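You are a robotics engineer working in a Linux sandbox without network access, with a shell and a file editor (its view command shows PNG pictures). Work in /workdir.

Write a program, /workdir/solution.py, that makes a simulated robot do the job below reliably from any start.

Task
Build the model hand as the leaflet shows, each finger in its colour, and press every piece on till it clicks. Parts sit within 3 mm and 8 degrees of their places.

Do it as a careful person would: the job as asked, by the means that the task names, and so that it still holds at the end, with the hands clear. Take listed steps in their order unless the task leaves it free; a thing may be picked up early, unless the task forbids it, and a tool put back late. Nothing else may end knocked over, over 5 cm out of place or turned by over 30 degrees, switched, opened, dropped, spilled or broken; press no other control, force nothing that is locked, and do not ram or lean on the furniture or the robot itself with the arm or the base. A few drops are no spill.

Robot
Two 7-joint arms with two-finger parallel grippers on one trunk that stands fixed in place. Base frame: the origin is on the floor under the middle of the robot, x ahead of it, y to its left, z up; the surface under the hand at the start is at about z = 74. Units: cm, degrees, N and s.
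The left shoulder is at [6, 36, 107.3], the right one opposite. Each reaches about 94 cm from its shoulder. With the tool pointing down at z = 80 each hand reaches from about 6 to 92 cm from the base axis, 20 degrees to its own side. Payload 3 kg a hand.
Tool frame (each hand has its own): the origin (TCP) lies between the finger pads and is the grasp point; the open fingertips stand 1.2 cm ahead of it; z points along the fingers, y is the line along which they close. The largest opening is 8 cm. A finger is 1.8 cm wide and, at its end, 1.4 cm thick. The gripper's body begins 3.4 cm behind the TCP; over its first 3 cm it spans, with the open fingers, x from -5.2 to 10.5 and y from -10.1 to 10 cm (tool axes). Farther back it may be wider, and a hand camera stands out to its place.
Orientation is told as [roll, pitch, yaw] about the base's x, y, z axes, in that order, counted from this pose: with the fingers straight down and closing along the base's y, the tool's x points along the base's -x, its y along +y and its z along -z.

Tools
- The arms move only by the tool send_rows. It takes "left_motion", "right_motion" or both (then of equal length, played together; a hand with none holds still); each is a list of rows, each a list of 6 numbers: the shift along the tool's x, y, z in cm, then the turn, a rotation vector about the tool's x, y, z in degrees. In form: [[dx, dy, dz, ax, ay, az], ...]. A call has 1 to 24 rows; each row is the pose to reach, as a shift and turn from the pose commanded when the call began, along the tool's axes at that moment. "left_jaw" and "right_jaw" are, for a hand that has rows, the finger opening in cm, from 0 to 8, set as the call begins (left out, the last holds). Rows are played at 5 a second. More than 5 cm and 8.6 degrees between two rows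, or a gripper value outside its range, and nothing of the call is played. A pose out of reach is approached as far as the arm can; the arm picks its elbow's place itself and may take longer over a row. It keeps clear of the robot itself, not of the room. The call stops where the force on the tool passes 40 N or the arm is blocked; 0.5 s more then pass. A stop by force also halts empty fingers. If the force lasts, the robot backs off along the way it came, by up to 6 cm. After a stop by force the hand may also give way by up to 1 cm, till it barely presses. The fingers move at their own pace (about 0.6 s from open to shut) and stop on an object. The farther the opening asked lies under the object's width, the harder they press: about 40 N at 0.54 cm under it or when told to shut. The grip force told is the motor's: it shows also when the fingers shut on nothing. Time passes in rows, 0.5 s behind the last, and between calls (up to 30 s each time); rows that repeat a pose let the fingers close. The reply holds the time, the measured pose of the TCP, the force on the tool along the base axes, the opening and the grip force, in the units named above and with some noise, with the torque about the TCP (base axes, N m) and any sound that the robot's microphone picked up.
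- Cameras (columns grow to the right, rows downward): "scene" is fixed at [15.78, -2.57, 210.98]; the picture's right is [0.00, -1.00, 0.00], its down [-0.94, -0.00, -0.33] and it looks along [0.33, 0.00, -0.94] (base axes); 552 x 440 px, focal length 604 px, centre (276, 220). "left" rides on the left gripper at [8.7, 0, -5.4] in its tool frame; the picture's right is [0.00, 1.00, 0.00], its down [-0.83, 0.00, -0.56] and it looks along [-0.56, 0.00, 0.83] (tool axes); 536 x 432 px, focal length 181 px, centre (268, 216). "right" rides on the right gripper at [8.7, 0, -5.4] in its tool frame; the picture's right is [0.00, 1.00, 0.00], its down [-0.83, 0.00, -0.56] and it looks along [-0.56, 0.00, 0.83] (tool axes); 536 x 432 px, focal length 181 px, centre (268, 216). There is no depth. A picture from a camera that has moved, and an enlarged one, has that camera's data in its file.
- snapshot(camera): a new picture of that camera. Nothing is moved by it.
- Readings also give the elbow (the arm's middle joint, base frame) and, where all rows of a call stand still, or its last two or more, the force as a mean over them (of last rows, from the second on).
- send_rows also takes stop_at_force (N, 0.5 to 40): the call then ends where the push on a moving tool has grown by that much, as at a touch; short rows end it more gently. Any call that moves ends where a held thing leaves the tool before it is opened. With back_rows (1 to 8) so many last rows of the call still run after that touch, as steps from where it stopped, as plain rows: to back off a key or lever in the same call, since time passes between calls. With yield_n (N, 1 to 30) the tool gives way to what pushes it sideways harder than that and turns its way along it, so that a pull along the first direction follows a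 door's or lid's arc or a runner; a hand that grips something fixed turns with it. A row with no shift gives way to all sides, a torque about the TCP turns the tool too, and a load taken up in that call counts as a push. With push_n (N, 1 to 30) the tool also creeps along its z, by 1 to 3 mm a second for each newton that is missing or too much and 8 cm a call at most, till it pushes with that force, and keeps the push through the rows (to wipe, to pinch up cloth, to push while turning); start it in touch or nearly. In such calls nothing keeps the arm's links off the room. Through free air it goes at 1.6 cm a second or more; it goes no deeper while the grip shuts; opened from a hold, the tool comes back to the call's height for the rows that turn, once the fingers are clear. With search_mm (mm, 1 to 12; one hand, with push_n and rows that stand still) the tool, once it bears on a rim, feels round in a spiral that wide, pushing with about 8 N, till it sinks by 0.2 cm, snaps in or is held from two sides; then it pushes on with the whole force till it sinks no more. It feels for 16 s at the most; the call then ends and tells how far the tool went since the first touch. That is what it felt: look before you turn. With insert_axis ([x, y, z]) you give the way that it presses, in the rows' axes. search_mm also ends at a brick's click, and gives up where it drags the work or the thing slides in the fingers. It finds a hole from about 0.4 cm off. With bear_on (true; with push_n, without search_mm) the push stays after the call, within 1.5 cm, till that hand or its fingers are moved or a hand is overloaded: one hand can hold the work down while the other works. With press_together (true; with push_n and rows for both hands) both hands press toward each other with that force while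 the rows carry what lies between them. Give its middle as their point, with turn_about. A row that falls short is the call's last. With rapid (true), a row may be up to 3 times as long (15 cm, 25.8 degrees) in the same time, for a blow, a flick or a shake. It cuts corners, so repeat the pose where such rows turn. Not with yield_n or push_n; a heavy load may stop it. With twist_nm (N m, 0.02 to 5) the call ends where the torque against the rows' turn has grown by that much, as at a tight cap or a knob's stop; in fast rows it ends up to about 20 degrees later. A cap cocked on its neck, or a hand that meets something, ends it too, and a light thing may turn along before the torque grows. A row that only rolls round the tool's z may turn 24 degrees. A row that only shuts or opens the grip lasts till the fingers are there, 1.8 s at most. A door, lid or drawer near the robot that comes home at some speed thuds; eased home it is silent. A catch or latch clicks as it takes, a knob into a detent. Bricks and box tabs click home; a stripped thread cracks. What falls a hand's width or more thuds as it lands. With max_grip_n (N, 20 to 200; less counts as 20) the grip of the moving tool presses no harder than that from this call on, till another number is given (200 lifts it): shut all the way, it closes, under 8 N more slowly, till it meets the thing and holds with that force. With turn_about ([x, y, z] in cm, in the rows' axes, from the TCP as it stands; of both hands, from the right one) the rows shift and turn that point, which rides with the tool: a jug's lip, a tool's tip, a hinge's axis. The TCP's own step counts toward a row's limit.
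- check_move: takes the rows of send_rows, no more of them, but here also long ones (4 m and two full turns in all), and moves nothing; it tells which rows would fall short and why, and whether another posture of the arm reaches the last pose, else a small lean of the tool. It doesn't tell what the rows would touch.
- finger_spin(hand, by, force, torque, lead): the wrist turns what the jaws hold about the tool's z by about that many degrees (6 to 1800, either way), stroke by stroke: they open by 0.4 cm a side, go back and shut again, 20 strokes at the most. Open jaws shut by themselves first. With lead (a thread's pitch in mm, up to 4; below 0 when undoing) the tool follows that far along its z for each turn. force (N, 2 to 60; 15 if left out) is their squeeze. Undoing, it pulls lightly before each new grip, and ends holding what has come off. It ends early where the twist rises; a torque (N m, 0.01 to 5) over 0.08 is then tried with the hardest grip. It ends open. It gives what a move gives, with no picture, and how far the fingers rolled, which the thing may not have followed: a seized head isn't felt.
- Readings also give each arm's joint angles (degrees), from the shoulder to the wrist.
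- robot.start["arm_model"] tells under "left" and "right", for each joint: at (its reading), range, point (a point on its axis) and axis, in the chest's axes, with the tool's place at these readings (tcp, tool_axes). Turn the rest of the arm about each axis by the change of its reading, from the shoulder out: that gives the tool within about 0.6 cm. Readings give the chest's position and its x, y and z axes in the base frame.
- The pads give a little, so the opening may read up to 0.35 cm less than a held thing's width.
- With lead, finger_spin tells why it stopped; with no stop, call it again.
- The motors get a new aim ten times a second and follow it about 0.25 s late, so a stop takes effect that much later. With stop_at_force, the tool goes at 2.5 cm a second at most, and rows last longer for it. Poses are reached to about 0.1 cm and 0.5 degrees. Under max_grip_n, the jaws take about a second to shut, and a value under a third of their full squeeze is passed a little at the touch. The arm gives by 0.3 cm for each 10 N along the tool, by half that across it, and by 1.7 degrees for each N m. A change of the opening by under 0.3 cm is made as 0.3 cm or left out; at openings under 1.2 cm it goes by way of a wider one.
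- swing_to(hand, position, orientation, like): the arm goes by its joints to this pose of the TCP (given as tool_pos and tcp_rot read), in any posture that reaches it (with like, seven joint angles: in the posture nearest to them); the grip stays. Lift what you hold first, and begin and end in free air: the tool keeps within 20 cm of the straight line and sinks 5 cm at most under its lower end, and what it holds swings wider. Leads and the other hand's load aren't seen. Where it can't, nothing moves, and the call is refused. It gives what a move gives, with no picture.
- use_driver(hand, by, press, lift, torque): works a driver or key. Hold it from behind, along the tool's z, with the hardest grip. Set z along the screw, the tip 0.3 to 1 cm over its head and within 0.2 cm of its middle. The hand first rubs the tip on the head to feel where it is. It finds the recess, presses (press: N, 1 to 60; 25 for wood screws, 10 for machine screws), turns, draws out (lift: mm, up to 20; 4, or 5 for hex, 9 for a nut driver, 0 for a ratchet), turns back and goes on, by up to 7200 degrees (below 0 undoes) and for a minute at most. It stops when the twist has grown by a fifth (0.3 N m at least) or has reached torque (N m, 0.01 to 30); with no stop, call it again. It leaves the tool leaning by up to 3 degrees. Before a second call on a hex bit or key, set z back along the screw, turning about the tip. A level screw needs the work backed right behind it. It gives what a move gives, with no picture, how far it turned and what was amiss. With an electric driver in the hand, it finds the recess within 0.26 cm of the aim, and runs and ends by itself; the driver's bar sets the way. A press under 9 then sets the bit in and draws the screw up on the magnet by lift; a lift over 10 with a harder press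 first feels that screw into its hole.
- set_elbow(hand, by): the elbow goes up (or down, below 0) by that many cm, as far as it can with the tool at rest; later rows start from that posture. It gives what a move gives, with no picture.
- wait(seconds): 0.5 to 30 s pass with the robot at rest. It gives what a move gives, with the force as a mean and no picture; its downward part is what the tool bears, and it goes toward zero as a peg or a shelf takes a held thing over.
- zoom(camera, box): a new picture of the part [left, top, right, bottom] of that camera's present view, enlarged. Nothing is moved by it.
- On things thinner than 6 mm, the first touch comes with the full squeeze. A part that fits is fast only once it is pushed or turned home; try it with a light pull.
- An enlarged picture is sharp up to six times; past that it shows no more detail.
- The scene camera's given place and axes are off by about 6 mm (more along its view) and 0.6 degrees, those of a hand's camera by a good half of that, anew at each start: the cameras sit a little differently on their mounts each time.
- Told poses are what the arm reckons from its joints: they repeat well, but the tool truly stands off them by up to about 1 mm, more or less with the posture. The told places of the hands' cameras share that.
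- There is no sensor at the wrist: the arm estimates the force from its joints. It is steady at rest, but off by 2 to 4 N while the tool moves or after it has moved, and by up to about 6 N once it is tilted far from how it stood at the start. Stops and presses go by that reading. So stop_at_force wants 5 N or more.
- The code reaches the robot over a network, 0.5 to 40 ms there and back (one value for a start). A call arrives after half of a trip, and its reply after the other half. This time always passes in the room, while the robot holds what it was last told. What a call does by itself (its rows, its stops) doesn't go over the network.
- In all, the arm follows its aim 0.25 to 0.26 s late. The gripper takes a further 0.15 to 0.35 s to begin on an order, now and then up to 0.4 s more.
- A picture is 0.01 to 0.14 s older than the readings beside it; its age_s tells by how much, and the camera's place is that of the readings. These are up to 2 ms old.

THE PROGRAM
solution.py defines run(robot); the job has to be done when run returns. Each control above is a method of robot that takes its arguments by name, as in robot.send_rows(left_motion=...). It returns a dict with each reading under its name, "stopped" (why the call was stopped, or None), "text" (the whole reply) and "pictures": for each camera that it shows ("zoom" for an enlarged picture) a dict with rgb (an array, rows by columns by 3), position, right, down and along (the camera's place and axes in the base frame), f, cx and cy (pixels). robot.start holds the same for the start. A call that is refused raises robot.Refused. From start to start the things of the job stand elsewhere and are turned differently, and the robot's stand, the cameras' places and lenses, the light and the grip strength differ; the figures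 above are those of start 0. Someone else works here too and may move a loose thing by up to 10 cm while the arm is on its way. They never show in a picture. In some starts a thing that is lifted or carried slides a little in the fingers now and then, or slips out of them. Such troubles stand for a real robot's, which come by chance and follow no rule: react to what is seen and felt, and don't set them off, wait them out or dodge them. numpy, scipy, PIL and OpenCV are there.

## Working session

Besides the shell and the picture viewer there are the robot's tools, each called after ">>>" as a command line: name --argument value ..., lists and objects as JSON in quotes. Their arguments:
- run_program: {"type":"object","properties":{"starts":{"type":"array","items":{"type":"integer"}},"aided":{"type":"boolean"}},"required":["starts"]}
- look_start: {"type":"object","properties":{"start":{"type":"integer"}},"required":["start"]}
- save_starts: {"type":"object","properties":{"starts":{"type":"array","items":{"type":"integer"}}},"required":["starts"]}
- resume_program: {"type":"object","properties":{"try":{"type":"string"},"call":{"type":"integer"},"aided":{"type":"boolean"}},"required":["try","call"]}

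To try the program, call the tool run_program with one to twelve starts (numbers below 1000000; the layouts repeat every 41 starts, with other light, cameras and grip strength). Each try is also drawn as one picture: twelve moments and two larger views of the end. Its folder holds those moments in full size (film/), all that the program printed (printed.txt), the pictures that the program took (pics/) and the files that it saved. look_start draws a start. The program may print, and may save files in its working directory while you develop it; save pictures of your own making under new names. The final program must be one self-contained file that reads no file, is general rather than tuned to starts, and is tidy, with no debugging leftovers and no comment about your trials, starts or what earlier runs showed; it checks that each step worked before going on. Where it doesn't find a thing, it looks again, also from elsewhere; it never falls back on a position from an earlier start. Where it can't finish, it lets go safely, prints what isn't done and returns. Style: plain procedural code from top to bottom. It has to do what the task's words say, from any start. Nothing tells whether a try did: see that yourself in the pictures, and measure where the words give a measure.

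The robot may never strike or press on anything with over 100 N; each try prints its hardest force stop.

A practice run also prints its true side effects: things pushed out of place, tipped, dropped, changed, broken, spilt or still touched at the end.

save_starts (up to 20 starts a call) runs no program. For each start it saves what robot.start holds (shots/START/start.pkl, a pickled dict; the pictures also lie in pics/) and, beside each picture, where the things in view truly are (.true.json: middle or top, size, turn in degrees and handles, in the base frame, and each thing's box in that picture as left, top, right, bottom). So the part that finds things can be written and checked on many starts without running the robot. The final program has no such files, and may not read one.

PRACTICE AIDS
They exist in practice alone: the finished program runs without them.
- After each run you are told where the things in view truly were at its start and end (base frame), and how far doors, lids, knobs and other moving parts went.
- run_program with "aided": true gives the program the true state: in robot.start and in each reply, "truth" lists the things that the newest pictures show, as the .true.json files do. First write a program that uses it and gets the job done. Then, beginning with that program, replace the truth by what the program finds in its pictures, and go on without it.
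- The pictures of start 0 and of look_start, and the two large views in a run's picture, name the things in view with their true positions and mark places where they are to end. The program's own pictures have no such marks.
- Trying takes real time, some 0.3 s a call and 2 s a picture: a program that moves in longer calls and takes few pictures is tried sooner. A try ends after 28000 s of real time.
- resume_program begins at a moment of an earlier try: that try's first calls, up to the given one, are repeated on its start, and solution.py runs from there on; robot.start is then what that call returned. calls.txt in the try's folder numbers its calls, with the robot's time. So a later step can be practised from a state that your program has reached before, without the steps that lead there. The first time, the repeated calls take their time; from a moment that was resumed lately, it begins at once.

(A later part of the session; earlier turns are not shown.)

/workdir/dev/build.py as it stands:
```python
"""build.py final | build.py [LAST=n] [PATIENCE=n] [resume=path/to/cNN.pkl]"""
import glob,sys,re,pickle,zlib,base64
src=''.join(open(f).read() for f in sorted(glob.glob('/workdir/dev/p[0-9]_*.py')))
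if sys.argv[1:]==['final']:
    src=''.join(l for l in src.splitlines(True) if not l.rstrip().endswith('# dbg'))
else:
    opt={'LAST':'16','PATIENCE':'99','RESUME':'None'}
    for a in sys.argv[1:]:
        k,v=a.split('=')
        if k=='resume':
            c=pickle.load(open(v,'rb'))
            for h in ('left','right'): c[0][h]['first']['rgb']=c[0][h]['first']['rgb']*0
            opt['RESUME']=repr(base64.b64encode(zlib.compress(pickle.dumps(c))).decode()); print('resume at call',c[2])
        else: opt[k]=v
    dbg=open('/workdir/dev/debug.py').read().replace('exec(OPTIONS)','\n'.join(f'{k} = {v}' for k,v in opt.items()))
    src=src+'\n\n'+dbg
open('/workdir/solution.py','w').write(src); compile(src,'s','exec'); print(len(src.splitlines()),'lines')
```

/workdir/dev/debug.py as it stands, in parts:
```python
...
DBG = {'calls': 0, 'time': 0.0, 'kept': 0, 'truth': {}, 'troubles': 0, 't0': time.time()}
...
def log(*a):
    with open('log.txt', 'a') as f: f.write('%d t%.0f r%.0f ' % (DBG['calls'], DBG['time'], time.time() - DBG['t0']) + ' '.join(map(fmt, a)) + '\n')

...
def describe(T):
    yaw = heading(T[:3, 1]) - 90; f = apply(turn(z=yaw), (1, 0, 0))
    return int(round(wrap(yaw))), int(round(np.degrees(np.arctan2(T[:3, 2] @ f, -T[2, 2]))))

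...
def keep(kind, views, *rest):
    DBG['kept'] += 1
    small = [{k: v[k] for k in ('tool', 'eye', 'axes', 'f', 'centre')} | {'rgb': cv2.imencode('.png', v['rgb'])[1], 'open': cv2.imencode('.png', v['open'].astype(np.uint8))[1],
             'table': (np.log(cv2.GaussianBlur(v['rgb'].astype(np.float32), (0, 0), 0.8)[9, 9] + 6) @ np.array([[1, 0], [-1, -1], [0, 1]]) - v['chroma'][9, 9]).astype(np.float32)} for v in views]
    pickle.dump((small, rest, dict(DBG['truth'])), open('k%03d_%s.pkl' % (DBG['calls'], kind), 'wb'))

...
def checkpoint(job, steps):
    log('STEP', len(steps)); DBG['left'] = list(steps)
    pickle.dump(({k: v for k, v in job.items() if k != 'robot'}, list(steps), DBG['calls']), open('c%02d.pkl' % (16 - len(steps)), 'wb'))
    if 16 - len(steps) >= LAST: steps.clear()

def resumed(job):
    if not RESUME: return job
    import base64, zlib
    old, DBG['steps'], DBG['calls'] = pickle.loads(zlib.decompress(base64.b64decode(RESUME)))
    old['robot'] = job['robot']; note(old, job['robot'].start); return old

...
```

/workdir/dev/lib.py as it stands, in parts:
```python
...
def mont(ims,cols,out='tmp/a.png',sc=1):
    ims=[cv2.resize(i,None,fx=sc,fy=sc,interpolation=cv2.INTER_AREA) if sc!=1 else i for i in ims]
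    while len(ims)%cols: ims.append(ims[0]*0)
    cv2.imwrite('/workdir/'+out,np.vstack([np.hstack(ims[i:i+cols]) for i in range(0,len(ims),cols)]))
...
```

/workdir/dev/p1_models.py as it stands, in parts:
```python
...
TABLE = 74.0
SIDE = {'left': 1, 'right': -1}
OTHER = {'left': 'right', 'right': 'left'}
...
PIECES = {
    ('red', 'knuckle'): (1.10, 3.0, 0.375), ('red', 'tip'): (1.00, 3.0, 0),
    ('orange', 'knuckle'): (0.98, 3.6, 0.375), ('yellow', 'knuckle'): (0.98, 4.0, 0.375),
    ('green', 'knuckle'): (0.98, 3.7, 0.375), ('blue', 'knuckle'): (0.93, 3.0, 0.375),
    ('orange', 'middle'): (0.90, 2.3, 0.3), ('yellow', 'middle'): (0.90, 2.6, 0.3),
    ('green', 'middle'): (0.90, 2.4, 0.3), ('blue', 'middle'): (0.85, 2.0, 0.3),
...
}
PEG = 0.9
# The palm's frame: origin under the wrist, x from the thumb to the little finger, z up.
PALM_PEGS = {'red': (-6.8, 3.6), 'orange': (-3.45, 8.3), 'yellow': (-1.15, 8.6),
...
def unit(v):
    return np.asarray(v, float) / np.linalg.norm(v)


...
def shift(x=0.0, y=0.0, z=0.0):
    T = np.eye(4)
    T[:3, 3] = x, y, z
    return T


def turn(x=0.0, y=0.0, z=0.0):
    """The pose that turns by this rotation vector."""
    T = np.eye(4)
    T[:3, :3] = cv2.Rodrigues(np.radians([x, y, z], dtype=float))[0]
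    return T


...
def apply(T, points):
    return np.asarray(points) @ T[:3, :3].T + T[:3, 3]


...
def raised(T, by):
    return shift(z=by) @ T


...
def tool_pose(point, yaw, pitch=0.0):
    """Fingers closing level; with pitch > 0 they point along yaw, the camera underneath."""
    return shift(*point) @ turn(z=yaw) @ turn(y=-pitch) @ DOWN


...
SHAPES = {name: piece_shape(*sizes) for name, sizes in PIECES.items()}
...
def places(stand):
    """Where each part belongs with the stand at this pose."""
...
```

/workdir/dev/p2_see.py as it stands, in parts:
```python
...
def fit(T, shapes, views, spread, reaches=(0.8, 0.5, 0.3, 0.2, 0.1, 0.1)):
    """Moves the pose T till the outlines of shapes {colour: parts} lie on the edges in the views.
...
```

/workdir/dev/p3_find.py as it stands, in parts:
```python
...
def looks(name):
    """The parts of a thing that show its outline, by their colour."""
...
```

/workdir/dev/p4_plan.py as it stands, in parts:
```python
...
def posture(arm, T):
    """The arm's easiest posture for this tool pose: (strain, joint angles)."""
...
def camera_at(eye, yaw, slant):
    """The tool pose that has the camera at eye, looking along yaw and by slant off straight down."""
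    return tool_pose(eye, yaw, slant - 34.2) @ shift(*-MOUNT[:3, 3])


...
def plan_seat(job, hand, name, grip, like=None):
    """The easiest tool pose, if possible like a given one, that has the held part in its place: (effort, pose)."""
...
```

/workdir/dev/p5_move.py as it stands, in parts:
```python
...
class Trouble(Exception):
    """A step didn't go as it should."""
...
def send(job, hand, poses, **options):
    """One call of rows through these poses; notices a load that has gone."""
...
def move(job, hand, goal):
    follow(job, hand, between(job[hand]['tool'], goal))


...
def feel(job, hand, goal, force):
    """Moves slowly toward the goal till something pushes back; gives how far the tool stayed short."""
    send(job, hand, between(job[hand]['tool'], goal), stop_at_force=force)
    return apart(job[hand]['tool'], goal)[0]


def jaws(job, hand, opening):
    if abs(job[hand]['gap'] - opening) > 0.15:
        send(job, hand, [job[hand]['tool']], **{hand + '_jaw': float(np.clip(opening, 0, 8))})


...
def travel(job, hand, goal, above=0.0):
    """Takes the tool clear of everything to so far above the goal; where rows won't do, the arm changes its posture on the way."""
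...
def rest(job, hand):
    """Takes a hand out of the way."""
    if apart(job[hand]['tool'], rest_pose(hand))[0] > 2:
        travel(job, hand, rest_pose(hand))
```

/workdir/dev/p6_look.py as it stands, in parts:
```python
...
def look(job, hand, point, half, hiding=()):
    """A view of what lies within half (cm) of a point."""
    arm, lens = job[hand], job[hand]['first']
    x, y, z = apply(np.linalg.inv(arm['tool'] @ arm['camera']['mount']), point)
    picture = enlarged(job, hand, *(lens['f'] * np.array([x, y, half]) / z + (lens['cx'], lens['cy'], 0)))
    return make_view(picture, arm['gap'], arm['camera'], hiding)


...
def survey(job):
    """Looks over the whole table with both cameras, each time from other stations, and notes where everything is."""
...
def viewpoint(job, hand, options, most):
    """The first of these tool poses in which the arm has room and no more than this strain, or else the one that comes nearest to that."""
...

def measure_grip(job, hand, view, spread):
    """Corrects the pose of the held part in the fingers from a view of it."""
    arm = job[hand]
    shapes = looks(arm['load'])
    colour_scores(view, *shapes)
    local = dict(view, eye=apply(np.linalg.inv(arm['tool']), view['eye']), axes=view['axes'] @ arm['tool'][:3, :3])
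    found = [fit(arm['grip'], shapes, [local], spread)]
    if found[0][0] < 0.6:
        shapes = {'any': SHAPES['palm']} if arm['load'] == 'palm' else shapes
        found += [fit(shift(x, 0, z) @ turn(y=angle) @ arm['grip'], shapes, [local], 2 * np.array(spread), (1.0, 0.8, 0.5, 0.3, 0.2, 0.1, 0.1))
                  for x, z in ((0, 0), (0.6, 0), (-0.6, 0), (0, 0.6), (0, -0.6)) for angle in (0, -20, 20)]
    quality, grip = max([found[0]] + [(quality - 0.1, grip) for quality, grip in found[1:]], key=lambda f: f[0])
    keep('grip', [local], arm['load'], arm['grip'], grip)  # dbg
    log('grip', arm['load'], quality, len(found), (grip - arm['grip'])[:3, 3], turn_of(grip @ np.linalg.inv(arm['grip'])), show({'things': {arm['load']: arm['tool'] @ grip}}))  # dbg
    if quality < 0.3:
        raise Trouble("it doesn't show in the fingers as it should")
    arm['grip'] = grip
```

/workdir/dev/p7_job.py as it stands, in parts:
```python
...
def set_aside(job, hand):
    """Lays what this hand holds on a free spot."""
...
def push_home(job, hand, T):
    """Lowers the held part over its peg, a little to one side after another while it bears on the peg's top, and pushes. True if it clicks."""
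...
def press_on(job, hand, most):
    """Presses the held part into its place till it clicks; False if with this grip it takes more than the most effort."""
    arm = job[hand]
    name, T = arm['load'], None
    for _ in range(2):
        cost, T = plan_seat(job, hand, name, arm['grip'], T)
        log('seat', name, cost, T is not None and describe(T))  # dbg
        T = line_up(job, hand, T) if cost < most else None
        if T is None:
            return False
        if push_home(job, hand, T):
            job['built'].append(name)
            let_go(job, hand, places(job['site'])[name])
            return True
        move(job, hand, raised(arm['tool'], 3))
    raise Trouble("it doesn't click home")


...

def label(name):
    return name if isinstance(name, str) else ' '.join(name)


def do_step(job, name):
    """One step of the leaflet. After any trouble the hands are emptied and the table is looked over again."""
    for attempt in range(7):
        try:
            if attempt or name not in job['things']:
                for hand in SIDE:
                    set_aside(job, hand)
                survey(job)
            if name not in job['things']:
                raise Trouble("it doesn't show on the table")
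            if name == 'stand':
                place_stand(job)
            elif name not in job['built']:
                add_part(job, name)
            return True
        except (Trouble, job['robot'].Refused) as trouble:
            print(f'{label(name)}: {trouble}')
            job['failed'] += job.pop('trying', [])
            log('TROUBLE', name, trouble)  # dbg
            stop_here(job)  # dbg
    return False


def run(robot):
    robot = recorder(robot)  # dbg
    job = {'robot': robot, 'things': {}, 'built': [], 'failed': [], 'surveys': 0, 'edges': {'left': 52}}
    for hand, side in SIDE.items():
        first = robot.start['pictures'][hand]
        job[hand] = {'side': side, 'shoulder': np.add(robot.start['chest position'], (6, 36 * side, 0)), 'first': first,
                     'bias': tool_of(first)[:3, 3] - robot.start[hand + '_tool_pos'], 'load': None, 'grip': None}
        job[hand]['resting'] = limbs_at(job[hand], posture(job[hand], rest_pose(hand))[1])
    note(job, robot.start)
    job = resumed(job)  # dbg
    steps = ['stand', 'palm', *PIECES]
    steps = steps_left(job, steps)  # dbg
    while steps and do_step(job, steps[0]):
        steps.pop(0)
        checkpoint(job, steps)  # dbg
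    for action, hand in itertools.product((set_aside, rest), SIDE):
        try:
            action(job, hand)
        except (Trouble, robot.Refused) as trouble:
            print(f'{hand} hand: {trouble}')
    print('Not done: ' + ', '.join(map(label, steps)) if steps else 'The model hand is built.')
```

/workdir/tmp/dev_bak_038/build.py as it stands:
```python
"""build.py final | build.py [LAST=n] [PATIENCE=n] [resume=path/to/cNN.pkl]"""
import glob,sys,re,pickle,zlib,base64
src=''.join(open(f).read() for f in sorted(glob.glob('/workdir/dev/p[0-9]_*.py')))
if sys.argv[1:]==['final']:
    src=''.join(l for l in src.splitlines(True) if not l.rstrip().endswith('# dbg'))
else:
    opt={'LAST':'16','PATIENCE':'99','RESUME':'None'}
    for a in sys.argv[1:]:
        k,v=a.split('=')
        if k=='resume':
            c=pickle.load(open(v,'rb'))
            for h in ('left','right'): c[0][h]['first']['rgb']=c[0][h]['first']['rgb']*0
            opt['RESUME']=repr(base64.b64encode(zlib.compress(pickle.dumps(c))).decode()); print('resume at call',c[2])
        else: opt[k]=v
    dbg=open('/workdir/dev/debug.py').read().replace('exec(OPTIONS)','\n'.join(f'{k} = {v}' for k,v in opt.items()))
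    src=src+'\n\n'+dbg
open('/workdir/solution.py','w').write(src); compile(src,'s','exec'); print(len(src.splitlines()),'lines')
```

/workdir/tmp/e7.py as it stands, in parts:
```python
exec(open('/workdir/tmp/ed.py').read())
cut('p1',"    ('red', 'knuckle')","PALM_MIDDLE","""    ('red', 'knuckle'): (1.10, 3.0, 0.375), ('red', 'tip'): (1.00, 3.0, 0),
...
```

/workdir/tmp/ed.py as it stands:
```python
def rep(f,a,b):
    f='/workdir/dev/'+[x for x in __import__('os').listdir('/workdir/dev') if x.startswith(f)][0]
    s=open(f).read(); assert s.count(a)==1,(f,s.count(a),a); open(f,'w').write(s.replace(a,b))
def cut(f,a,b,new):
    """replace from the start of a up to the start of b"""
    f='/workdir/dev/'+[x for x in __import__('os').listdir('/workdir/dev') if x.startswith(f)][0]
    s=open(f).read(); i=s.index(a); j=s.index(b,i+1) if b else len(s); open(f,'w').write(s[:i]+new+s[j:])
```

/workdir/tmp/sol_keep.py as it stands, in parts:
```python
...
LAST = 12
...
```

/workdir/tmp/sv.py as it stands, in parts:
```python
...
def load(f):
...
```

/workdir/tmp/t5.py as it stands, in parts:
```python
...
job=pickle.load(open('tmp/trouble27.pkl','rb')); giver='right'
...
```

```bash
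cd /workdir; cat dev/p3*.py
```

```text
# ---------------------------------------------------------------- finding things

CELL = 0.25
CORNER = np.array([10.0, -75.0])
GRID = CORNER + CELL * np.dstack(np.mgrid[:420, :600])
ON_TABLE = [1.5, 1.5, 0.01, 0.01, 0.01, 10]


def looks(name):
    """The parts of a thing that show its outline, by their colour."""
    if name in PIECES:
        return {name[0]: SHAPES[name]}
    if name == 'palm':
        return {'grey': SHAPES[name]}
    return {'wood': SHAPES[name] if name == 'rack' else SHAPES[name][:1]}


def middle(name, T):
    return apply(T, PALM_MIDDLE if name == 'palm' else (0, 0, PIECES[name][1] / 2 if name in PIECES else 2))


def showing(views, point, size):
    """The sharpest views of a thing of this size at this point; a second from the same place only if the first cuts it off."""
    chosen, whole = [], []
    for view in sorted(views, key=lambda v: np.linalg.norm(point - v['eye']) / v['f']):
        pixel, depth = project(view, point)
        room = min(*pixel, *(np.array(view['light'].shape[::-1]) - pixel)) * depth / view['f']
        if room > -size / 4 and depth > 3 and all(np.linalg.norm(view['eye'] - eye) > 0.5 for eye in whole):
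            chosen.append(view)
            whole += [view['eye']] * int(room > size / 2)
    return chosen[:4]


def colour_map(views, colour, z):
    """From above, at the level z: the middle one of the scores that the views give, 0 where none tells."""
    points = np.dstack([GRID, np.full(GRID.shape[:2], z)])
    maps = []
    for view in views:
        score, known = (sample(image, project(view, points)[0]) for image in colour_scores(view, colour))
        maps.append(np.where(known > 0.9, score, np.inf))
    maps = np.sort(maps, 0)
    told = np.isfinite(maps).sum(0)
    return np.where(told > 0, np.take_along_axis(maps, np.maximum(told[None] - 1, 0) // 2, 0)[0], 0).astype(np.float32)


def best_rectangle(scores, length, width, angles):
    """The pose on the table of the rectangle that has the best scores inside and the worst round it."""
    small = cv2.resize(np.clip(scores, -1, 1), None, fx=0.5, fy=0.5, interpolation=cv2.INTER_AREA)
    x, y = 2 * CELL * np.mgrid[-50:51, -50:51]
    found = []
    for angle in angles:
        c, s = np.cos(np.radians(angle)), np.sin(np.radians(angle))
        beyond = np.maximum(abs(x * c + y * s) - length / 2, abs(y * c - x * s) - width / 2)
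        fits = cv2.filter2D(small, -1, ((beyond < 0) - 0.6 * ((beyond > 0) & (beyond < 1.5))).astype(np.float32))
        i, j = np.unravel_index(np.argmax(fits), fits.shape)
        found.append((fits[i, j], angle, *GRID[2 * i, 2 * j]))
    _, angle, x, y = max(found)
    return shift(x, y, TABLE) @ turn(z=angle)


def footprint(parts, margin=0.0):
    mask = np.zeros(GRID.shape[:2], np.uint8)
    for part in parts:
        cv2.fillConvexPoly(mask, cv2.convexHull(((part[:, 1::-1] - CORNER[::-1]) / CELL * 16).astype(np.int32)), 1, shift=4)
    return cv2.distanceTransform(1 - mask, cv2.DIST_L2, 3) <= margin / CELL


def table_edge(view, start, way):
    """How far from start the table goes along this way: to the first step in brightness or colour."""
    steps = np.arange(0, 30, 0.25)
    points = start + steps[:, None, None] * np.array(way) + np.arange(-7, 7, 0.5)[:, None] * np.cross(way, (0, 0, 1))
    pixels = project(view, points)[0]
    strip = np.median(np.dstack([sample(view['light'], pixels), 2 * sample(view['chroma'], pixels)]), 1)
    change = np.linalg.norm(strip[4:] - strip[:-4], axis=1) > 0.25
    return steps[np.argmax(change) + 3] if change.any() else steps[-1]


def open_table(edges, leaflet):
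    """The cells of the table, without those behind the leaflet."""
    inside = (GRID[..., 0] > edges['near']) & (GRID[..., 1] < edges['left']) & (GRID[..., 1] > edges['right'])
    return inside & ~footprint(placed(leaflet, [box(0.3, 60, -21.5, 21.5, 0, 0)]))


def best_fit(name, guesses, views, spread, reaches):
    """Fits a thing roughly from each guess and finely from the best three; gives (quality, pose)."""
    rough = sorted((fit(T, looks(name), views[:2], spread, reaches) for T in guesses), key=lambda found: -found[0])
    return max((fit(T, looks(name), views, spread) for _, T in rough[:3]), key=lambda found: found[0])


def share_out(fits, least):
    """From fits {(spot, name): (quality, pose)}, the pose for each name such that all go best with a spot of their own."""
    spots, names = (list(dict.fromkeys(key[k] for key in fits)) for k in (0, 1))
    gains = np.array([[max(0, fits[spot, name][0] - least) for name in names] for spot in spots]).reshape(len(spots), len(names))
    log('share', [fits[spots[i], names[j]][0] for i, j in zip(*linear_sum_assignment(-gains))])  # dbg
    return {names[j]: fits[spots[i], names[j]][1] for i, j in zip(*linear_sum_assignment(-gains)) if gains[i, j] > 0}


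def find_leaflet(views):
    """The leaflet's pose: where its rim is white in these views and the ground just outside is not."""
    inside, outside = (np.array([(-out, y, max(0, -out)) for y in range(-20, 21)]
                                + [(0.53 * z, side * (21 + out), z) for side in (-1, 1) for z in range(1, 24)]) for out in (-0.6, 0.6))
    places = np.mgrid[62:100:0.5, -20:24:0.5, TABLE:TABLE + 1].reshape(3, -1, 1).transpose(1, 2, 0)
    found = []
    for yaw in range(-20, 21, 2):
        gain = sum(sign * sample(np.clip(colour_scores(view, 'white')[0], -1, 1), project(view, places + apply(turn(z=yaw), rim))[0], -1)
                   for view in views for sign, rim in ((1, inside), (-1, outside))).sum(1)
        found.append((gain.max(), yaw, *places[gain.argmax(), 0]))
    _, yaw, x, y, z = max(found)
    return shift(x, y, z) @ turn(z=yaw)


def right_way_round(stand, views):
    """The stand's pose or that turned by half a turn, whichever has the lettering at -y."""
    x, y = np.mgrid[-3.5:3.5:0.1, 2.9:4.4:0.1]
    marks = {-1: [], 1: []}
    for view in showing(views, stand[:3, 3], 12):
        clear = view['open'] * (1 - cv2.dilate(silhouette(view, placed(stand, STUMP)), np.ones((9, 9))))
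        for side in marks:
            pixels = project(view, apply(stand, np.dstack([x, side * y, 0 * x + 2])))[0]
            light, seen = sample(view['light'], pixels), sample(clear, pixels) > 0.9
            if seen.mean() > 0.5:
                marks[side].append(np.median(abs(light[3:] - light[:-3])[seen[3:] & seen[:-3]]))
    front, back = (max(marks[side], default=0.03) for side in (-1, 1))
    log('s', [10 * front, 10 * back])  # dbg
    return stand if front >= back else stand @ turn(z=180)


def find_wooden(views, free):
    """The poses of the boards, the stand and the rack."""
    names = ('long board', 'short board', 'stand', 'rack')
    wood = np.where(free, colour_map(views, 'wood', TABLE + 1.2), -1)
    untried, fits = wood.copy(), {}
    for spot, size in enumerate(names):
        rough = best_rectangle(untried, *np.ptp(SHAPES[size][0], axis=0)[:2], range(0, 180, 5))
        seen = showing(views, rough[:3, 3], 18)
        near = np.where(footprint(placed(rough, SHAPES[size][:1]), 3), untried, -1)
        for name in names:
            T = best_rectangle(near, *np.ptp(SHAPES[name][0], axis=0)[:2], range(0, 180, 5))
            fits[spot, name] = fit(T, looks(name), seen, ON_TABLE, (1.5, 1.2, 0.8, 0.5, 0.3, 0.2)) if seen else (0, T)
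        best = max(names, key=lambda name: fits[spot, name][0])
        untried[footprint(placed(fits[spot, best][1], SHAPES[best][:1]), 0.7)] = -1
    return share_out(fits, 0.25)


def find_palm(views, free, floor):
    """The palm's pose, lying on either face or upright on a grey patch within the free cells, or None."""
    grey = colour_map(views, 'grey', TABLE + 2.5)
    spots, found = [], [(0.4, None)]
    for least in (0, 2, 3.5):
        labels, count = ndimage.label(ndimage.binary_opening((grey > least) & free, np.ones((5, 5))))
        for patch in (GRID[labels == k + 1] for k in range(count)):
            spot = patch.mean(0)
            if 8 < len(patch) * CELL ** 2 < 200 and all(np.linalg.norm(spot - other) > 1.5 for other in spots):
                spots.append(spot)
    for spot in spots:
        seen = showing(views, np.r_[spot, TABLE + 2], 14)
        guesses = [shift(*spot, TABLE + z) @ turn(z=yaw) @ turn(x=tilt) @ shift(*-PALM_MIDDLE)
                   for z, tilt in ((1.4, 90), (1.4, -90), (4.8, 0)) for yaw in range(0, 360, 30)]
        if seen:
            found.append(best_fit('palm', guesses, seen, [2, 2, 0.7, 8, 8, 25], (2, 1.5, 1, 0.7, 0.5)))
    log('palm', [round(f[0], 2) for f in found[1:]])  # dbg
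    pose = max(found, key=lambda f: f[0])[1]
    return None if pose is None else grounded('palm', pose, floor, views)


def heights_at(heights, points):
    i, j = np.moveaxis(np.rint((points[..., :2] - CORNER) / CELL).astype(int), -1, 0)
    return heights[np.clip(i, 0, heights.shape[0] - 1), np.clip(j, 0, heights.shape[1] - 1)]


def main_axis(points):
    return np.linalg.eigh(np.cov(points.T))[1][:, -1]


def patches(views, colour, floor):
    """The patches of this colour on the things whose heights floor gives, each as points on a level."""
    found = []
    for view in sorted(views, key=lambda v: (v['eye'][2] - TABLE) / v['f']):
        score, known = colour_scores(view, colour)
        count, labels = cv2.connectedComponents(((score > 0) & (known > 0) & ~view['taken']).astype(np.uint8))
        for k in range(1, count):
            pixels = np.argwhere(labels == k)[:, ::-1]
            levels = TABLE + np.array([0.9, 1.9, 2.9])
            points = np.array([on_level(view, pixels.mean(0), z) for z in levels])
            area = len(pixels) * (project(view, points[0])[1] / view['f']) ** 2
            if len(pixels) < 6 or not 1.2 < area < 60 or heights_at(floor, points[0]) > TABLE + 15:
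                continue
            votes = [np.mean([np.prod([sample(image, [[project(other, point)[0]]]) for image in colour_scores(other, colour)])
                              for other in showing(views, point, 0) or [view]]) for point in points]
            votes -= 0.2 * abs(levels - 0.9 - heights_at(floor, points))
            patch = on_level(view, pixels, levels[np.argmax(votes)])
            if max(votes) > 0 and all(np.linalg.norm((patch.mean(0) - other.mean(0))[:2]) > 1.3 for other in found):
                found.append(patch)
    return found


def fit_piece(name, patch, views, floor):
    """The best pose for this piece on a patch: lying either way round, leaning, or standing on the floor there."""
    centre = shift(z=-PIECES[name][1] / 2 - (0.15 if PIECES[name][2] else 0))
    ways = [turn(z=heading(main_axis(patch)) + extra) @ turn(y=90) for extra in (0, 180, 60, 120, 240, 300)] + [np.eye(4)]
    quality, T = best_fit(name, [shift(*patch.mean(0)) @ way @ centre for way in ways], views, [1, 1, 0.5, 15, 15, 30], (1.0, 0.7, 0.4, 0.2))
    if abs(T[2, 2]) < 0.9:
        return quality, T
    ground = np.median(heights_at(floor, apply(T, CLOUDS[name])))
    return fit(shift(*middle(name, T)[:2], ground), looks(name), views, ON_TABLE)


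def fit_patch(names, patch, views, floor):
    """For each piece its best fit to a patch or, as this may be of two that touch, to one of its halves."""
    fits = {name: fit_piece(name, patch, views, floor) for name in names}
    if max(quality for quality, _ in fits.values()) < 0.75:
        for name, half in itertools.product(names, np.array_split(patch[np.argsort(patch @ main_axis(patch))], 2)):
            fits[name] = max(fits[name], fit_piece(name, half, views, floor), key=lambda found: found[0])
    return fits


def find_pieces(views, names, floor, near=None):
    """The poses of those of these pieces that show; with near, only round that point."""
    found = {}
    for colour in dict.fromkeys(name[0] for name in names):
        left, count = [name for name in names if name[0] == colour], None
        for view in views:
            view['taken'] = np.zeros(view['light'].shape, bool)
        while left and len(found) != count:
            fits, count = {}, len(found)
            for spot, patch in enumerate(patches(views, colour, floor)):
                seen = showing(views, patch.mean(0), 5)
                if seen and (near is None or np.linalg.norm((patch.mean(0) - near)[:2]) < 3):
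                    fits.update({(spot, name): best for name, best in fit_patch(left, patch, seen, floor).items()})
            for name, T in share_out(fits, 0.45).items():
                if all(np.linalg.norm(middle(name, T) - middle(*other)) > 1.3 for other in found.items()):
                    found[name] = grounded(name, T, floor, views)
                    left.remove(name)
                    for view in views:
                        view['taken'] |= ndimage.binary_dilation(silhouette(view, placed(T, SHAPES[name])), iterations=3)
    return found


def grounded(name, T, floor, views):
    """A part's measured pose, never below the table; where it lies about flat on even ground, it is laid exactly so and fitted again."""
    centre = middle(name, T)
    if name == 'palm':
        half, up, lean, play = 1.2, T[:3, 1] * np.sign(T[2, 1]), 4.5, 0.35
    else:
        half, up, lean, play = 0.97 * PIECES[name][0], unit((0, 0, 1) - T[2, 2] * T[:3, 2] + 1e-9), 10, 0.7
    under = heights_at(floor, apply(T, CLOUDS[name]))
    ground = np.median(under)
    if np.mean(abs(under - ground) < 0.2) > 0.7 and up[2] > np.cos(np.radians(lean)) and abs(centre[2] - half - ground) < play:
        flat = shift(*centre[:2], ground + half) @ turning(up, (0, 0, 1)) @ shift(*-centre) @ T
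        return fit(flat, looks(name), showing(views, centre, 5), ON_TABLE)[1]
    return raised(T, max(0, TABLE - lowest(T, SHAPES[name])))


def height_map(things):
    """The height of the highest thing over each cell."""
    heights = np.full(GRID.shape[:2], TABLE, np.float32)
    for name, T in things.items():
        for part in placed(T, SHAPES[name]):
            low, high = ((edge[:2] - CORNER) / CELL for edge in (part.min(0), part.max(0)))
            window = tuple(slice(max(0, int(a)), max(0, int(b) + 2)) for a, b in zip(low, high))
            faces = ConvexHull(part).equations
            level = GRID[window] @ faces[:, :2].T + faces[:, 3] - 0.1
            up = faces[:, 2] > 0.02
            top = np.min(-level[..., up] / faces[up, 2], -1)
            inside = (level + top[..., None] * faces[:, 2]).max(-1) < 0.02
            heights[window] = np.where(inside, np.maximum(heights[window], top - 0.1), heights[window])
    return heights
```

```bash
cd /workdir; cat > tmp/e.py <<'E'
exec(open('/workdir/dev/lib.py').read())
arm={'side':1,'shoulder':np.array([6,36,107.3])}
for X,Y in ((40,0),(48,0),(52,0),(48,10),(48,-10),(40,10),(52,-10)):
    point=np.array([X,Y,91.5]); out=[]
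    for az in (45,55,65,90,115,125,135):
        eye=point+apply(turn(z=az),(24,0,4))
        s=[(posture(arm,camera_at(eye,az+180+off,62))[0],off) for off in (0,-12,12,-24,24)]
        out.append('%d: %.0f (%.0f@%d)'%(az,s[0][0],*min(s)))
    print(X,Y,' | '.join(out))
E
python tmp/e.py; grep -h ' site ' runs/03[3-8]*/log.txt | cut -c1-60
```

```text
40 0 45: 7 (5@12) | 55: 8 (4@-12) | 65: 29 (6@-24) | 90: 73 (61@24) | 115: inf (163@24) | 125: inf (inf@-24) | 135: inf (inf@-24)
48 0 45: 6 (3@-24) | 55: 4 (3@-24) | 65: 8 (4@-24) | 90: 17 (6@-12) | 115: 74 (71@12) | 125: 99 (99@0) | 135: 116 (114@-12)
52 0 45: 5 (3@-24) | 55: 5 (3@-24) | 65: 4 (3@-24) | 90: 19 (8@24) | 115: 27 (23@12) | 125: 54 (54@0) | 135: 77 (73@-12)
48 10 45: 6 (6@-24) | 55: 6 (5@24) | 65: 5 (5@-12) | 90: 10 (7@-12) | 115: 120 (109@24) | 125: 158 (150@24) | 135: inf (inf@-24)
48 -10 45: 6 (5@-24) | 55: 7 (6@-24) | 65: 8 (7@-24) | 90: 10 (10@-12) | 115: 16 (16@0) | 125: 41 (27@-12) | 135: 60 (30@24)
40 10 45: 15 (7@24) | 55: inf (28@-12) | 65: 9 (4@-12) | 90: 106 (96@24) | 115: inf (inf@-24) | 125: inf (inf@-24) | 135: inf (inf@-24)
52 -10 45: 6 (5@-24) | 55: 6 (5@-24) | 65: 7 (6@-24) | 90: 8 (7@-24) | 115: 19 (11@12) | 125: 28 (16@-24) | 135: inf (16@-24)
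25 t23 r55 site 9.16 [48. -2.]
25 t23 r61 site 25.30 [46. -6.]
25 t22 r44 site 30.05 [41.  0.]
25 t22 r39 site 28.67 [ 48. -10.]
25 t22 r45 site 99.08 [ 39. -10.]
25 t23 r47 site 29.07 [ 48. -10.]
25 t22 r45 site 28.68 [41.  0.]
25 t22 r40 site 6.11 [48.  0.]
25 t22 r45 site 27.85 [42.  0.]
25 t22 r45 site 26.09 [48. -6.]
25 t23 r48 site 51.62 [39. -2.]
25 t22 r46 site 34.51 [40.  0.]
25 t23 r42 site 5.70 [48.  0.]
```

```bash
cd /workdir; tail -12 runs/037_start112/calls.txt | cut -c1-400; awk '$1>=632' runs/037_start112/log.txt | cut -c1-420; python - <<'E'
import pickle
for r in ('037_start112','038_start238','037_start96'):
    c=pickle.load(open(f'/workdir/runs/{r}/c16.pkl','rb')); print(r,c[2], pickle.load(open(f'/workdir/runs/{r}/c12.pkl','rb'))[2])
E
```

```text
634 876.9 s send_rows
635 877.0 s zoom
636 878.4 s send_rows
637 880.7 s send_rows
638 882.8 s send_rows
639 884.2 s send_rows
640 885.3 s send_rows
641 885.4 s check_move
642 886.3 s send_rows
643 890.0 s send_rows
644 890.0 s check_move
645 892.0 s send_rows
633 t876 r1151 send right 7 {} [ 44.02 -26.87  98.67] off [0.06 0.11] 8.01 [   5  -19   -1  153   36   52 -116] ()
634 t877 r1153 send left 2 {} [43.06 -9.79 96.88] off [0.06 0.16] 1.43 [  42   30   -2   94   35   89 -140] ()
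635 t877 r1154 sight 0.62 [ 0.06 -0.   -0.35] [ 0.01 -0.   -0.01] ((stand [38.87 -9.95 77.45] 0 0 err [ 0.07 -0.05 -0.35] 0.00 0))
635 t877 r1154 grip (blue tip) 0.83 1 [-0.16 -0.   -0.01] [-0.   2.8 -0. ] ((bt [ 42.06 -10.    96.51] -79 3 err [-0.04 -0.    0.11] -86.00 3))
636 t878 r1159 send left 4 {} [43.37 -9.71 95.69] off [0.05 0.16] 1.43 [  40   32   -2   92   36   90 -141] ()
637 t881 r1169 send left 9 {stop_at_force:12} [43.37 -9.72 94.62] off [0.75 0.29] 1.43 [  40   33   -1   92   36   89 -141] (stopped in row 9 (left hand): the force on the tool changed by as much as was asked; the commanded pose now lies on the row's line, as far along as the tool got)
637 t881 r1169 lowered 0 0 [0.03 0.02 0.1 ]
638 t883 r1180 send left 8 {push_n:22 insert_axis:(0.74 0.00 0.67)} [43.45 -9.87 94.32] off [0.34 0.31] 1.43 [  40   34   -1   92   36   90 -141] (heard: snap)
638 t883 r1180 pressed (blue tip) (-168 48) [ 0.11 -0.13 -0.2 ] True
639 t884 r1184 send left 1 {left_jaw:2.73} [43.45 -9.87 94.29] off [0.03 0.  ] 2.74 [  40   34   -1   92   36   90 -141] ()
640 t885 r1185 send left 3 {} [43.29 -9.75 98.3 ] off [1.01 0.51] 2.74 [  39   30    0   92   35   92 -139] ()
640 t885 r1185 STEP 0
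640 t885 r1185 route left roll 58 room 2 z 101 3 ok
642 t886 r1186 send left 2 {} [ 43.34  -9.75 100.86] off [0.08 0.  ] 2.74 [  39   29    0   90   35   94 -137] ()
643 t890 r1189 send left 16 {} [ 54.05  34.01 107.02] off [0.06 0.22] 2.74 [  25  -12  -22  131   -5   60 -103] ()
643 t890 r1189 route right roll 14 room 2 z 100 2 ok
645 t892 r1191 send right 7 {} [ 54.05 -34.04 107.02] off [0.07 0.1 ] 8.01 [  -2  -11    4  132    1   60 -108] ()
037_start112 640 503
038_start238 804 660
037_start96 826 608
```

```bash
cd /workdir; python - <<'E'
exec(open('/workdir/tmp/ed.py').read())
rep('p7',"""        if push_home(job, hand, T):
            job['built'].append(name)
            let_go""","""        if push_home(job, hand, T):
            job['built'].append(name)
            if name in PIECES:
                # The press bends the arm sideways, and the joint has play.
                send(job, hand, [shift(*(T - arm['tool'])[:2, 3]) @ arm['tool']] * 2)
            let_go""")
rep('p6',"""def measure_grip(""",'''def finger_leans(job):
    """How far each finger's tip stands off its place over the palm, as the two cameras see it from either side."""
    point = apply(job['things']['palm'], (0, 0, 11.3))
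    ways, offsets = [], []
    for hand, side in SIDE.items():
        rest(job, OTHER[hand])
        options = [camera_at(point + apply(turn(z=side * bearing), (distance, 0, 4)), side * bearing + 180 + off, 62)
                   for distance in (24, 20) for bearing in (55, 48, 62) for off in (0, -8, 8)]
        travel(job, hand, viewpoint(job, hand, options, 40))
        jaws(job, hand, 8)
        view = look(job, hand, point, 9)
        keep('model', [view], job['site'], hand)  # dbg
        across = unit(np.cross(point - view['eye'], (0, 0, 1)))
        spread = np.r_[2 * abs(across[:2]) + 0.01, 1, 0.01, 0.01, 0.01]
        found = [fit(job['things'][name], looks(name), [view], spread) for name in ['palm', *TIPS]]
        seen = np.array([across @ (T - job['things'][name])[:3, 3] for name, (_, T) in zip(['palm', *TIPS], found)])
        log('leans', hand, [quality for quality, _ in found], seen)  # dbg
        ways.append(across[:2])
        offsets.append(seen[1:] - seen[0])
    return dict(zip(TIPS, np.linalg.solve(ways, offsets).T))


def measure_grip(''')
rep('p1',"PEG = 0.9\n","TIPS = [(colour, 'tip') for colour in ('orange', 'yellow', 'green', 'blue')]\nPEG = 0.9\n")
rep('p7',"""def label(name):""",'''def nudge(job, name, start, end):
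    """Takes a finger by its tip, at the level offset start from its place, and brings it to the offset end."""
    grips = [np.linalg.inv(tool_pose((0, 0, 1.5), 0, pitch)) for pitch in (0, -25)]
    (cost, T), hand = min(((plan_seat(job, hand, name, grip), hand) for hand in SIDE for grip in grips), key=lambda plan: plan[0][0])
    log('nudge', name, start, end, hand, cost, T is not None and describe(T))  # dbg
    if T is None:
        raise Trouble(f'there is no way to grip the {label(name)}')
    rest(job, OTHER[hand])
    jaws(job, hand, 3)
    travel(job, hand, shift(*start) @ T, 5)
    if feel(job, hand, shift(*start) @ T, 8) < 0.35:
        jaws(job, hand, 0)
        send(job, hand, [shift(*(end - start)) @ job[hand]['tool']] * 5, push_n=10, insert_axis=(-T[2, :3]).tolist())
    jaws(job, hand, 3)
    move(job, hand, raised(T, 6))


def straighten(job):
    """Checks the finished model, and sets upright the fingers that lean in the play of their joints."""
    aims = {}
    for _ in range(4):
        leans = finger_leans(job)
        log('LEANS', list(leans.values()), 'true', true_leans(job))  # dbg
        leaning = [name for name in TIPS if np.linalg.norm(leans[name]) > 0.18]
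        if not leaning:
            return
        for name in leaning:
            start = aims.get(name, leans[name])
            aims[name] = start - leans[name]
            nudge(job, name, start, aims[name])
    raise Trouble('a finger still leans')


def label(name):''')
rep('p7',"""            if attempt or name not in job['things']:
                for hand in SIDE:
                    set_aside(job, hand)
                survey(job)
            if name not in job['things']:
                raise Trouble("it doesn't show on the table")
            if name == 'stand':
""","""            if attempt or name in SHAPES and name not in job['things']:
                for hand in SIDE:
                    set_aside(job, hand)
                survey(job)
            if name == 'last check':
                straighten(job)
            elif name not in job['things']:
                raise Trouble("it doesn't show on the table")
            elif name == 'stand':
""")
rep('p7',"steps = ['stand', 'palm', *PIECES]\n","steps = ['stand', 'palm', *PIECES, 'last check']\n")
s=open('dev/debug.py').read()
s=s.replace("open('c%02d.pkl' % (16 - len(steps)), 'wb'))\n    if 16 - len(steps) >= LAST","open('c%02d.pkl' % (17 - len(steps)), 'wb'))\n    if 17 - len(steps) >= LAST")
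s=s.replace("    old['robot'] = job['robot']","    DBG['steps'] = [n for n in DBG['steps'] if n != 'last check'] + ['last check']\n    old['robot'] = job['robot']")
s+='''
def true_leans(job):
    tr = DBG['truth']
    if 'stand' not in tr: return None
    P = places(shift(*tr['stand']['centre'][:2], TABLE) @ turn(z=tr['stand']['yaw']))
    return [np.array(tr[n]['centre']) - apply(P[n], (0, 0, PIECES[n][1] / 2)) for n in TIPS if n in tr], tr['stand']['centre'], tr['stand']['yaw']
'''
open('dev/debug.py','w').write(s)
s=open('dev/build.py').read().replace("'LAST':'16'","'LAST':'17'"); open('dev/build.py','w').write(s)
E
python dev/build.py PATIENCE=1 resume=runs/037_start112/c16.pkl
```

```text
resume at call 640
1920 lines
```

>>> resume_program --try "037_start112" --call 640 --aided true

```text
start 112: the program ran to its end; ended at 1049 s after 121 calls; force stops 0; side effects: none; picture: runs/039_start112/film.png
truly, at the start (base frame, cm): wrist stand middle [61.8, -5.3, 77.8], turned -81.0 degrees; printed palm middle [76.3, -15.2, 78.8], turned -125.0 degrees; red knuckle joint middle [49.8, -3.2, 75.0], turned 48.0 degrees; red finger tip middle [76.7, 25.3, 74.9], turned -118.0 degrees; orange knuckle joint middle [73.2, 6.3, 74.9], turned 155.0 degrees; orange finger joint middle [74.4, 0.2, 74.9], turned -124.0 degrees; orange finger tip middle [64.9, 37.0, 74.8], turned 16.0 degrees; yellow knuckle joint middle [44.6, 3.4, 74.9], turned -35.0 degrees; yellow finger joint middle [52.8, 14.4, 74.9], turned -167.0 degrees; yellow finger tip middle [50.0, -29.1, 74.8], turned -98.0 degrees; green knuckle joint middle [78.6, -32.8, 74.9], turned -90.0 degrees; green finger joint middle [64.3, 14.7, 75.8], turned 50.0 degrees; green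 finger tip middle [66.0, 21.2, 75.7], turned 128.0 degrees; blue knuckle joint middle [67.9, -29.3, 74.9], turned -152.0 degrees; blue finger joint middle [64.2, -40.8, 74.8], turned 36.0 degrees; blue finger tip middle [45.6, 23.1, 74.7], turned 28.0 degrees
truly, at the end (base frame, cm): wrist stand middle [38.8, -9.9, 77.8], turned 0.0 degrees; printed palm middle [37.1, -9.9, 85.0], turned 0.0 degrees; red knuckle joint middle [32.1, -9.9, 85.8], turned 113.0 degrees; red finger tip middle [32.1, -10.0, 88.3], turned 97.0 degrees; orange knuckle joint middle [35.4, -9.9, 90.8], turned 111.0 degrees; orange finger joint middle [35.4, -9.9, 93.7], turned 108.0 degrees; orange finger tip middle [35.4, -9.9, 95.6], turned 104.0 degrees; yellow knuckle joint middle [37.7, -9.9, 91.3], turned -65.0 degrees; yellow finger joint middle [37.7, -9.9, 94.6], turned -104.0 degrees; yellow finger tip middle [37.7, -9.9, 96.6], turned -102.0 degrees; green knuckle joint middle [40.0, -9.9, 90.8], turned -92.0 degrees; green finger joint middle [40.0, -9.8, 93.9], turned -87.0 degrees; green finger tip middle [40.0, -9.8, 95.8], turned -75.0 degrees; blue knuckle joint middle [42.3, -9.9, 89.8], turned -89.0 degrees; blue finger joint middle [42.2, -9.9, 92.3], turned 63.0 degrees; blue finger tip middle [42.2, -9.9, 93.9], turned -86.0 degrees
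The model hand is built.
```

```bash
cd /workdir; cat runs/039_start112/log.txt | grep -v route | sed -E 's/ +/ /g' | cut -c1-260 | grep -v -E 'send (left|right) [0-9]+ \{\}' ; python - <<'E'
exec(open('/workdir/dev/lib.py').read())
ims=[]
for f in sorted(glob.glob('runs/039_start112/k*_model.pkl'))[:4]:
    vs,_,_=pickle.load(open(f,'rb')); ims.append(cv2.imdecode(vs[0]['rgb'],1)[:,:,::-1])
mont(ims,2)
E
```

```text
647 t894 r998 send left 1 {left_jaw:8.00} [46.83 1.41 94.83] off [0.01 0. ] 8.01 [ 40 9 -6 128 38 51 -118] ()
648 t894 r1001 leans left (0.00 0.67 0.69 0.79 0.72) [ 0.01 -0.22 -0.1 -0.32 -0.32]
653 t898 r1008 leans right (0.17 0.78 0.80 0.82 0.81) [-0.19 -0.29 -0. -0.08 -0.07]
653 t898 r1008 LEANS ([ 0.07 -0.29] [0.17 0.07] [ 0.26 -0.19] [ 0.27 -0.19]) true (([ 0.15 -0.3 0.1 ] [0.15 0.1 0.05] [ 0.25 -0.2 -0. ] [ 0.15 -0.2 0. ]) (38.80 -9.90 77.80) 0.00)
653 t898 r1009 nudge (orange tip) [ 0.07 -0.29] [0. 0.] left 61.88 (18 0)
656 t902 r1013 send left 1 {left_jaw:3.00} [ 53.96 34. 106.91] off [0.01 0. ] 3.00 [ 25 -12 -22 132 -5 60 -104] ()
660 t910 r1021 send left 2 {stop_at_force:8} [ 35.52 -10.23 95.89] off [0.03 0.2 ] 3.00 [ 35 9 22 126 -5 46 79] ()
661 t911 r1025 send left 1 {left_jaw:0.00} [ 35.52 -10.23 95.89] off [0. 0.1] 1.57 [ 35 9 22 126 -5 46 79] ()
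662 t913 r1034 send left 5 {push_n:10 insert_axis:(-0.00 -0.00 1.00)} [ 35.49 -10.05 95.84] off [0.13 0.41] 1.57 [ 35 8 22 126 -5 45 79] ()
663 t915 r1042 send left 1 {left_jaw:3.00} [ 35.48 -10.05 95.86] off [0.02 0.1 ] 2.97 [ 35 8 22 126 -5 45 79] ()
664 t916 r1043 nudge (yellow tip) [0.17 0.07] [0. 0.] left 42.26 (-168 0)
670 t927 r1055 send left 2 {stop_at_force:8} [37.88 -9.85 96.83] off [0.07 0.45] 2.97 [ 29 10 27 123 -5 48 -109] ()
671 t928 r1059 send left 1 {left_jaw:0.00} [37.88 -9.86 96.84] off [0.01 0.1 ] 1.54 [ 29 10 27 123 -5 48 -109] ()
672 t930 r1069 send left 5 {push_n:10 insert_axis:(0.00 0.00 1.00)} [ 37.78 -10.04 96.8 ] off [0.14 0.28] 1.54 [ 29 10 27 123 -6 47 -109] ()
673 t931 r1076 send left 1 {left_jaw:3.00} [ 37.76 -10.02 96.81] off [0.03 0.1 ] 3.05 [ 29 10 27 123 -6 48 -109] ()
674 t932 r1078 nudge (green tip) [ 0.26 -0.19] [0. 0.] right 30.27 (180 0)
677 t937 r1082 send right 1 {right_jaw:3.00} [ 54.01 -34.01 107. ] off [0.02 0. ] 3.02 [ 0 -11 3 132 1 60 -108] ()
681 t943 r1088 send right 2 {stop_at_force:8} [ 40.32 -10.16 96.09] off [0.05 0.22] 3.02 [ 24 -11 14 148 4 42 -146] ()
682 t944 r1093 send right 1 {right_jaw:0.00} [ 40.32 -10.16 96.1 ] off [0.01 0. ] 1.54 [ 24 -11 14 148 4 42 -146] ()
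683 t946 r1102 send right 5 {push_n:10 insert_axis:(0.00 0.00 1.00)} [40.16 -9.92 96.05] off [0.12 0.2 ] 1.54 [ 24 -11 14 148 4 42 -145] ()
684 t948 r1110 send right 1 {right_jaw:3.00} [40.16 -9.93 96.06] off [0.01 0.22] 3.02 [ 24 -11 14 148 4 42 -145] ()
685 t949 r1111 nudge (blue tip) [ 0.27 -0.19] [0. 0.] right 66.02 (180 0)
690 t954 r1116 send right 2 {stop_at_force:8} [ 42.67 -10.08 94.33] off [0.09 0.28] 3.02 [ 23 -5 12 146 1 39 -146] ()
691 t955 r1119 send right 1 {right_jaw:0.00} [ 42.67 -10.07 94.34] off [0.01 0. ] 1.48 [ 23 -5 12 146 1 39 -146] ()
692 t957 r1128 send right 5 {push_n:10 insert_axis:(0.00 0.00 1.00)} [42.53 -9.85 94.29] off [0.14 0.22] 1.48 [ 23 -5 13 146 1 39 -145] ()
693 t959 r1135 send right 1 {right_jaw:3.00} [42.53 -9.88 94.3 ] off [0.03 0. ] 3.00 [ 23 -5 13 146 1 39 -145] ()
700 t968 r1143 send left 1 {left_jaw:8.00} [46.87 1.29 94.94] off [0.11 0. ] 8.01 [ 20 9 14 128 35 50 -115] ()
701 t968 r1144 leans left (0.00 0.78 0.67 0.79 0.77) [ 0.15 -0.11 -0.1 -0.07 -0.05]
706 t974 r1150 send right 1 {right_jaw:8.00} [ 46.81 -21.33 94.82] off [0.01 0. ] 7.98 [ 11 -2 0 140 30 58 -134] ()
707 t974 r1151 leans right (0.18 0.78 0.75 0.82 0.81) [-0.19 -0.22 -0.2 -0.06 -0.04]
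707 t974 r1151 LEANS ([ 0.14 -0.25] [ 0.15 -0.22] [ 0.21 -0.07] [ 0.21 -0.03]) true (([ 0.15 -0.1 0. ] [ 0.05 -0.1 0.05] [ 0.05 0. -0. ] [0.05 0.1 0. ]) (38.80 -9.90 77.80) 0.00)
707 t974 r1152 nudge (orange tip) [0. 0.] [-0.14 0.25] left 61.88 (18 0)
710 t978 r1155 send left 1 {left_jaw:3.00} [ 53.95 34.04 106.94] off [0.01 0. ] 3.00 [ 3 -12 -1 132 0 60 -108] ()
714 t986 r1162 send left 2 {stop_at_force:8} [ 35.45 -10.01 95.91] off [0.07 0.17] 3.00 [ 15 11 43 126 -10 46 83] ()
715 t987 r1165 send left 1 {left_jaw:0.00} [ 35.44 -10. 95.89] off [0.02 0. ] 1.57 [ 15 11 43 126 -10 46 83] ()
716 t988 r1170 send left 5 {push_n:10 insert_axis:(-0.00 -0.00 1.00)} [35.37 -9.9 95.85] off [0.17 0.32] 1.57 [ 15 10 43 127 -10 46 83] ()
717 t990 r1174 send left 1 {left_jaw:3.00} [35.37 -9.9 95.86] off [0.01 0. ] 2.97 [ 15 10 43 127 -10 46 83] ()
718 t991 r1175 nudge (yellow tip) [0. 0.] [-0.15 0.22] left 42.26 (-168 0)
722 t1000 r1181 send left 2 {stop_at_force:8} [37.71 -9.98 96.93] off [0.05 0.27] 2.97 [ 3 15 54 123 -16 49 -102] ()
723 t1002 r1184 send left 1 {left_jaw:0.00} [37.71 -9.97 96.94] off [0.01 0.14] 1.51 [ 3 15 54 123 -16 49 -102] ()
724 t1003 r1191 send left 5 {push_n:10 insert_axis:(0.00 0.00 1.00)} [37.66 -9.87 96.93] off [0.16 0.36] 1.51 [ 2 14 54 123 -16 49 -102] ()
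725 t1005 r1198 send left 1 {left_jaw:3.00} [37.66 -9.87 96.93] off [0. 0.] 3.02 [ 2 14 54 123 -16 49 -102] ()
726 t1006 r1199 nudge (green tip) [0. 0.] [-0.21 0.07] right 30.27 (180 0)
729 t1011 r1203 send right 1 {right_jaw:3.00} [ 53.95 -33.99 107.05] off [0.01 0. ] 3.00 [ 4 -12 -1 132 0 60 -107] ()
733 t1017 r1208 send right 2 {stop_at_force:8} [40.07 -9.91 96.04] off [0.08 0.16] 3.00 [ 28 -11 10 149 3 42 -144] ()
734 t1018 r1212 send right 1 {right_jaw:0.00} [40.07 -9.91 96.01] off [0.03 0. ] 1.54 [ 28 -10 10 149 3 42 -144] ()
735 t1020 r1221 send right 5 {push_n:10 insert_axis:(0.00 0.00 1.00)} [40.02 -9.82 96. ] off [0.16 0.32] 1.54 [ 28 -11 10 149 3 41 -144] ()
736 t1021 r1227 send right 1 {right_jaw:3.00} [40.02 -9.84 96.01] off [0.02 0. ] 3.02 [ 28 -11 10 149 3 41 -144] ()
737 t1022 r1228 nudge (blue tip) [0. 0.] [-0.21 0.03] right 66.02 (180 0)
742 t1028 r1232 send right 2 {stop_at_force:8} [42.38 -9.97 94.34] off [0.07 0.41] 3.02 [ 27 -5 9 146 1 40 -145] ()
743 t1029 r1235 send right 1 {right_jaw:0.00} [42.38 -9.98 94.34] off [0.01 0. ] 1.48 [ 27 -5 9 146 1 40 -145] ()
744 t1030 r1241 send right 5 {push_n:10 insert_axis:(0.00 0.00 1.00)} [42.26 -9.94 94.33] off [0.09 0.32] 1.48 [ 27 -5 9 146 1 39 -144] ()
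745 t1032 r1246 send right 1 {right_jaw:3.00} [42.28 -9.95 94.34] off [0.02 0.14] 2.97 [ 27 -6 9 146 1 39 -144] ()
752 t1040 r1253 send left 1 {left_jaw:8.00} [46.76 1.39 94.87] off [0.03 0.1 ] 8.01 [ -5 11 39 128 29 47 -112] ()
753 t1040 r1254 leans left (0.00 0.78 0.67 0.80 0.78) [-0.01 0.02 -0.04 0.01 0.01]
758 t1047 r1258 send right 1 {right_jaw:8.00} [ 46.87 -21.29 94.76] off [0.02 0. ] 8.01 [ 15 -2 -3 140 30 57 -134] ()
759 t1047 r1259 leans right (0.17 0.78 0.75 0.82 0.81) [-0.15 -0.2 -0.15 -0.05 -0.14]
759 t1047 r1259 LEANS ([-0.05 -0.02] [ 0.02 -0.03] [0.05 0.11] [-0.01 0.02]) true (([0.05 0. 0. ] [ 0.05 0. -0.05] [ 0.05 0.1 -0. ] [-0.05 0. 0. ]) (38.80 -9.90 77.80) 0.00)
759 t1047 r1259 STEP 0
```

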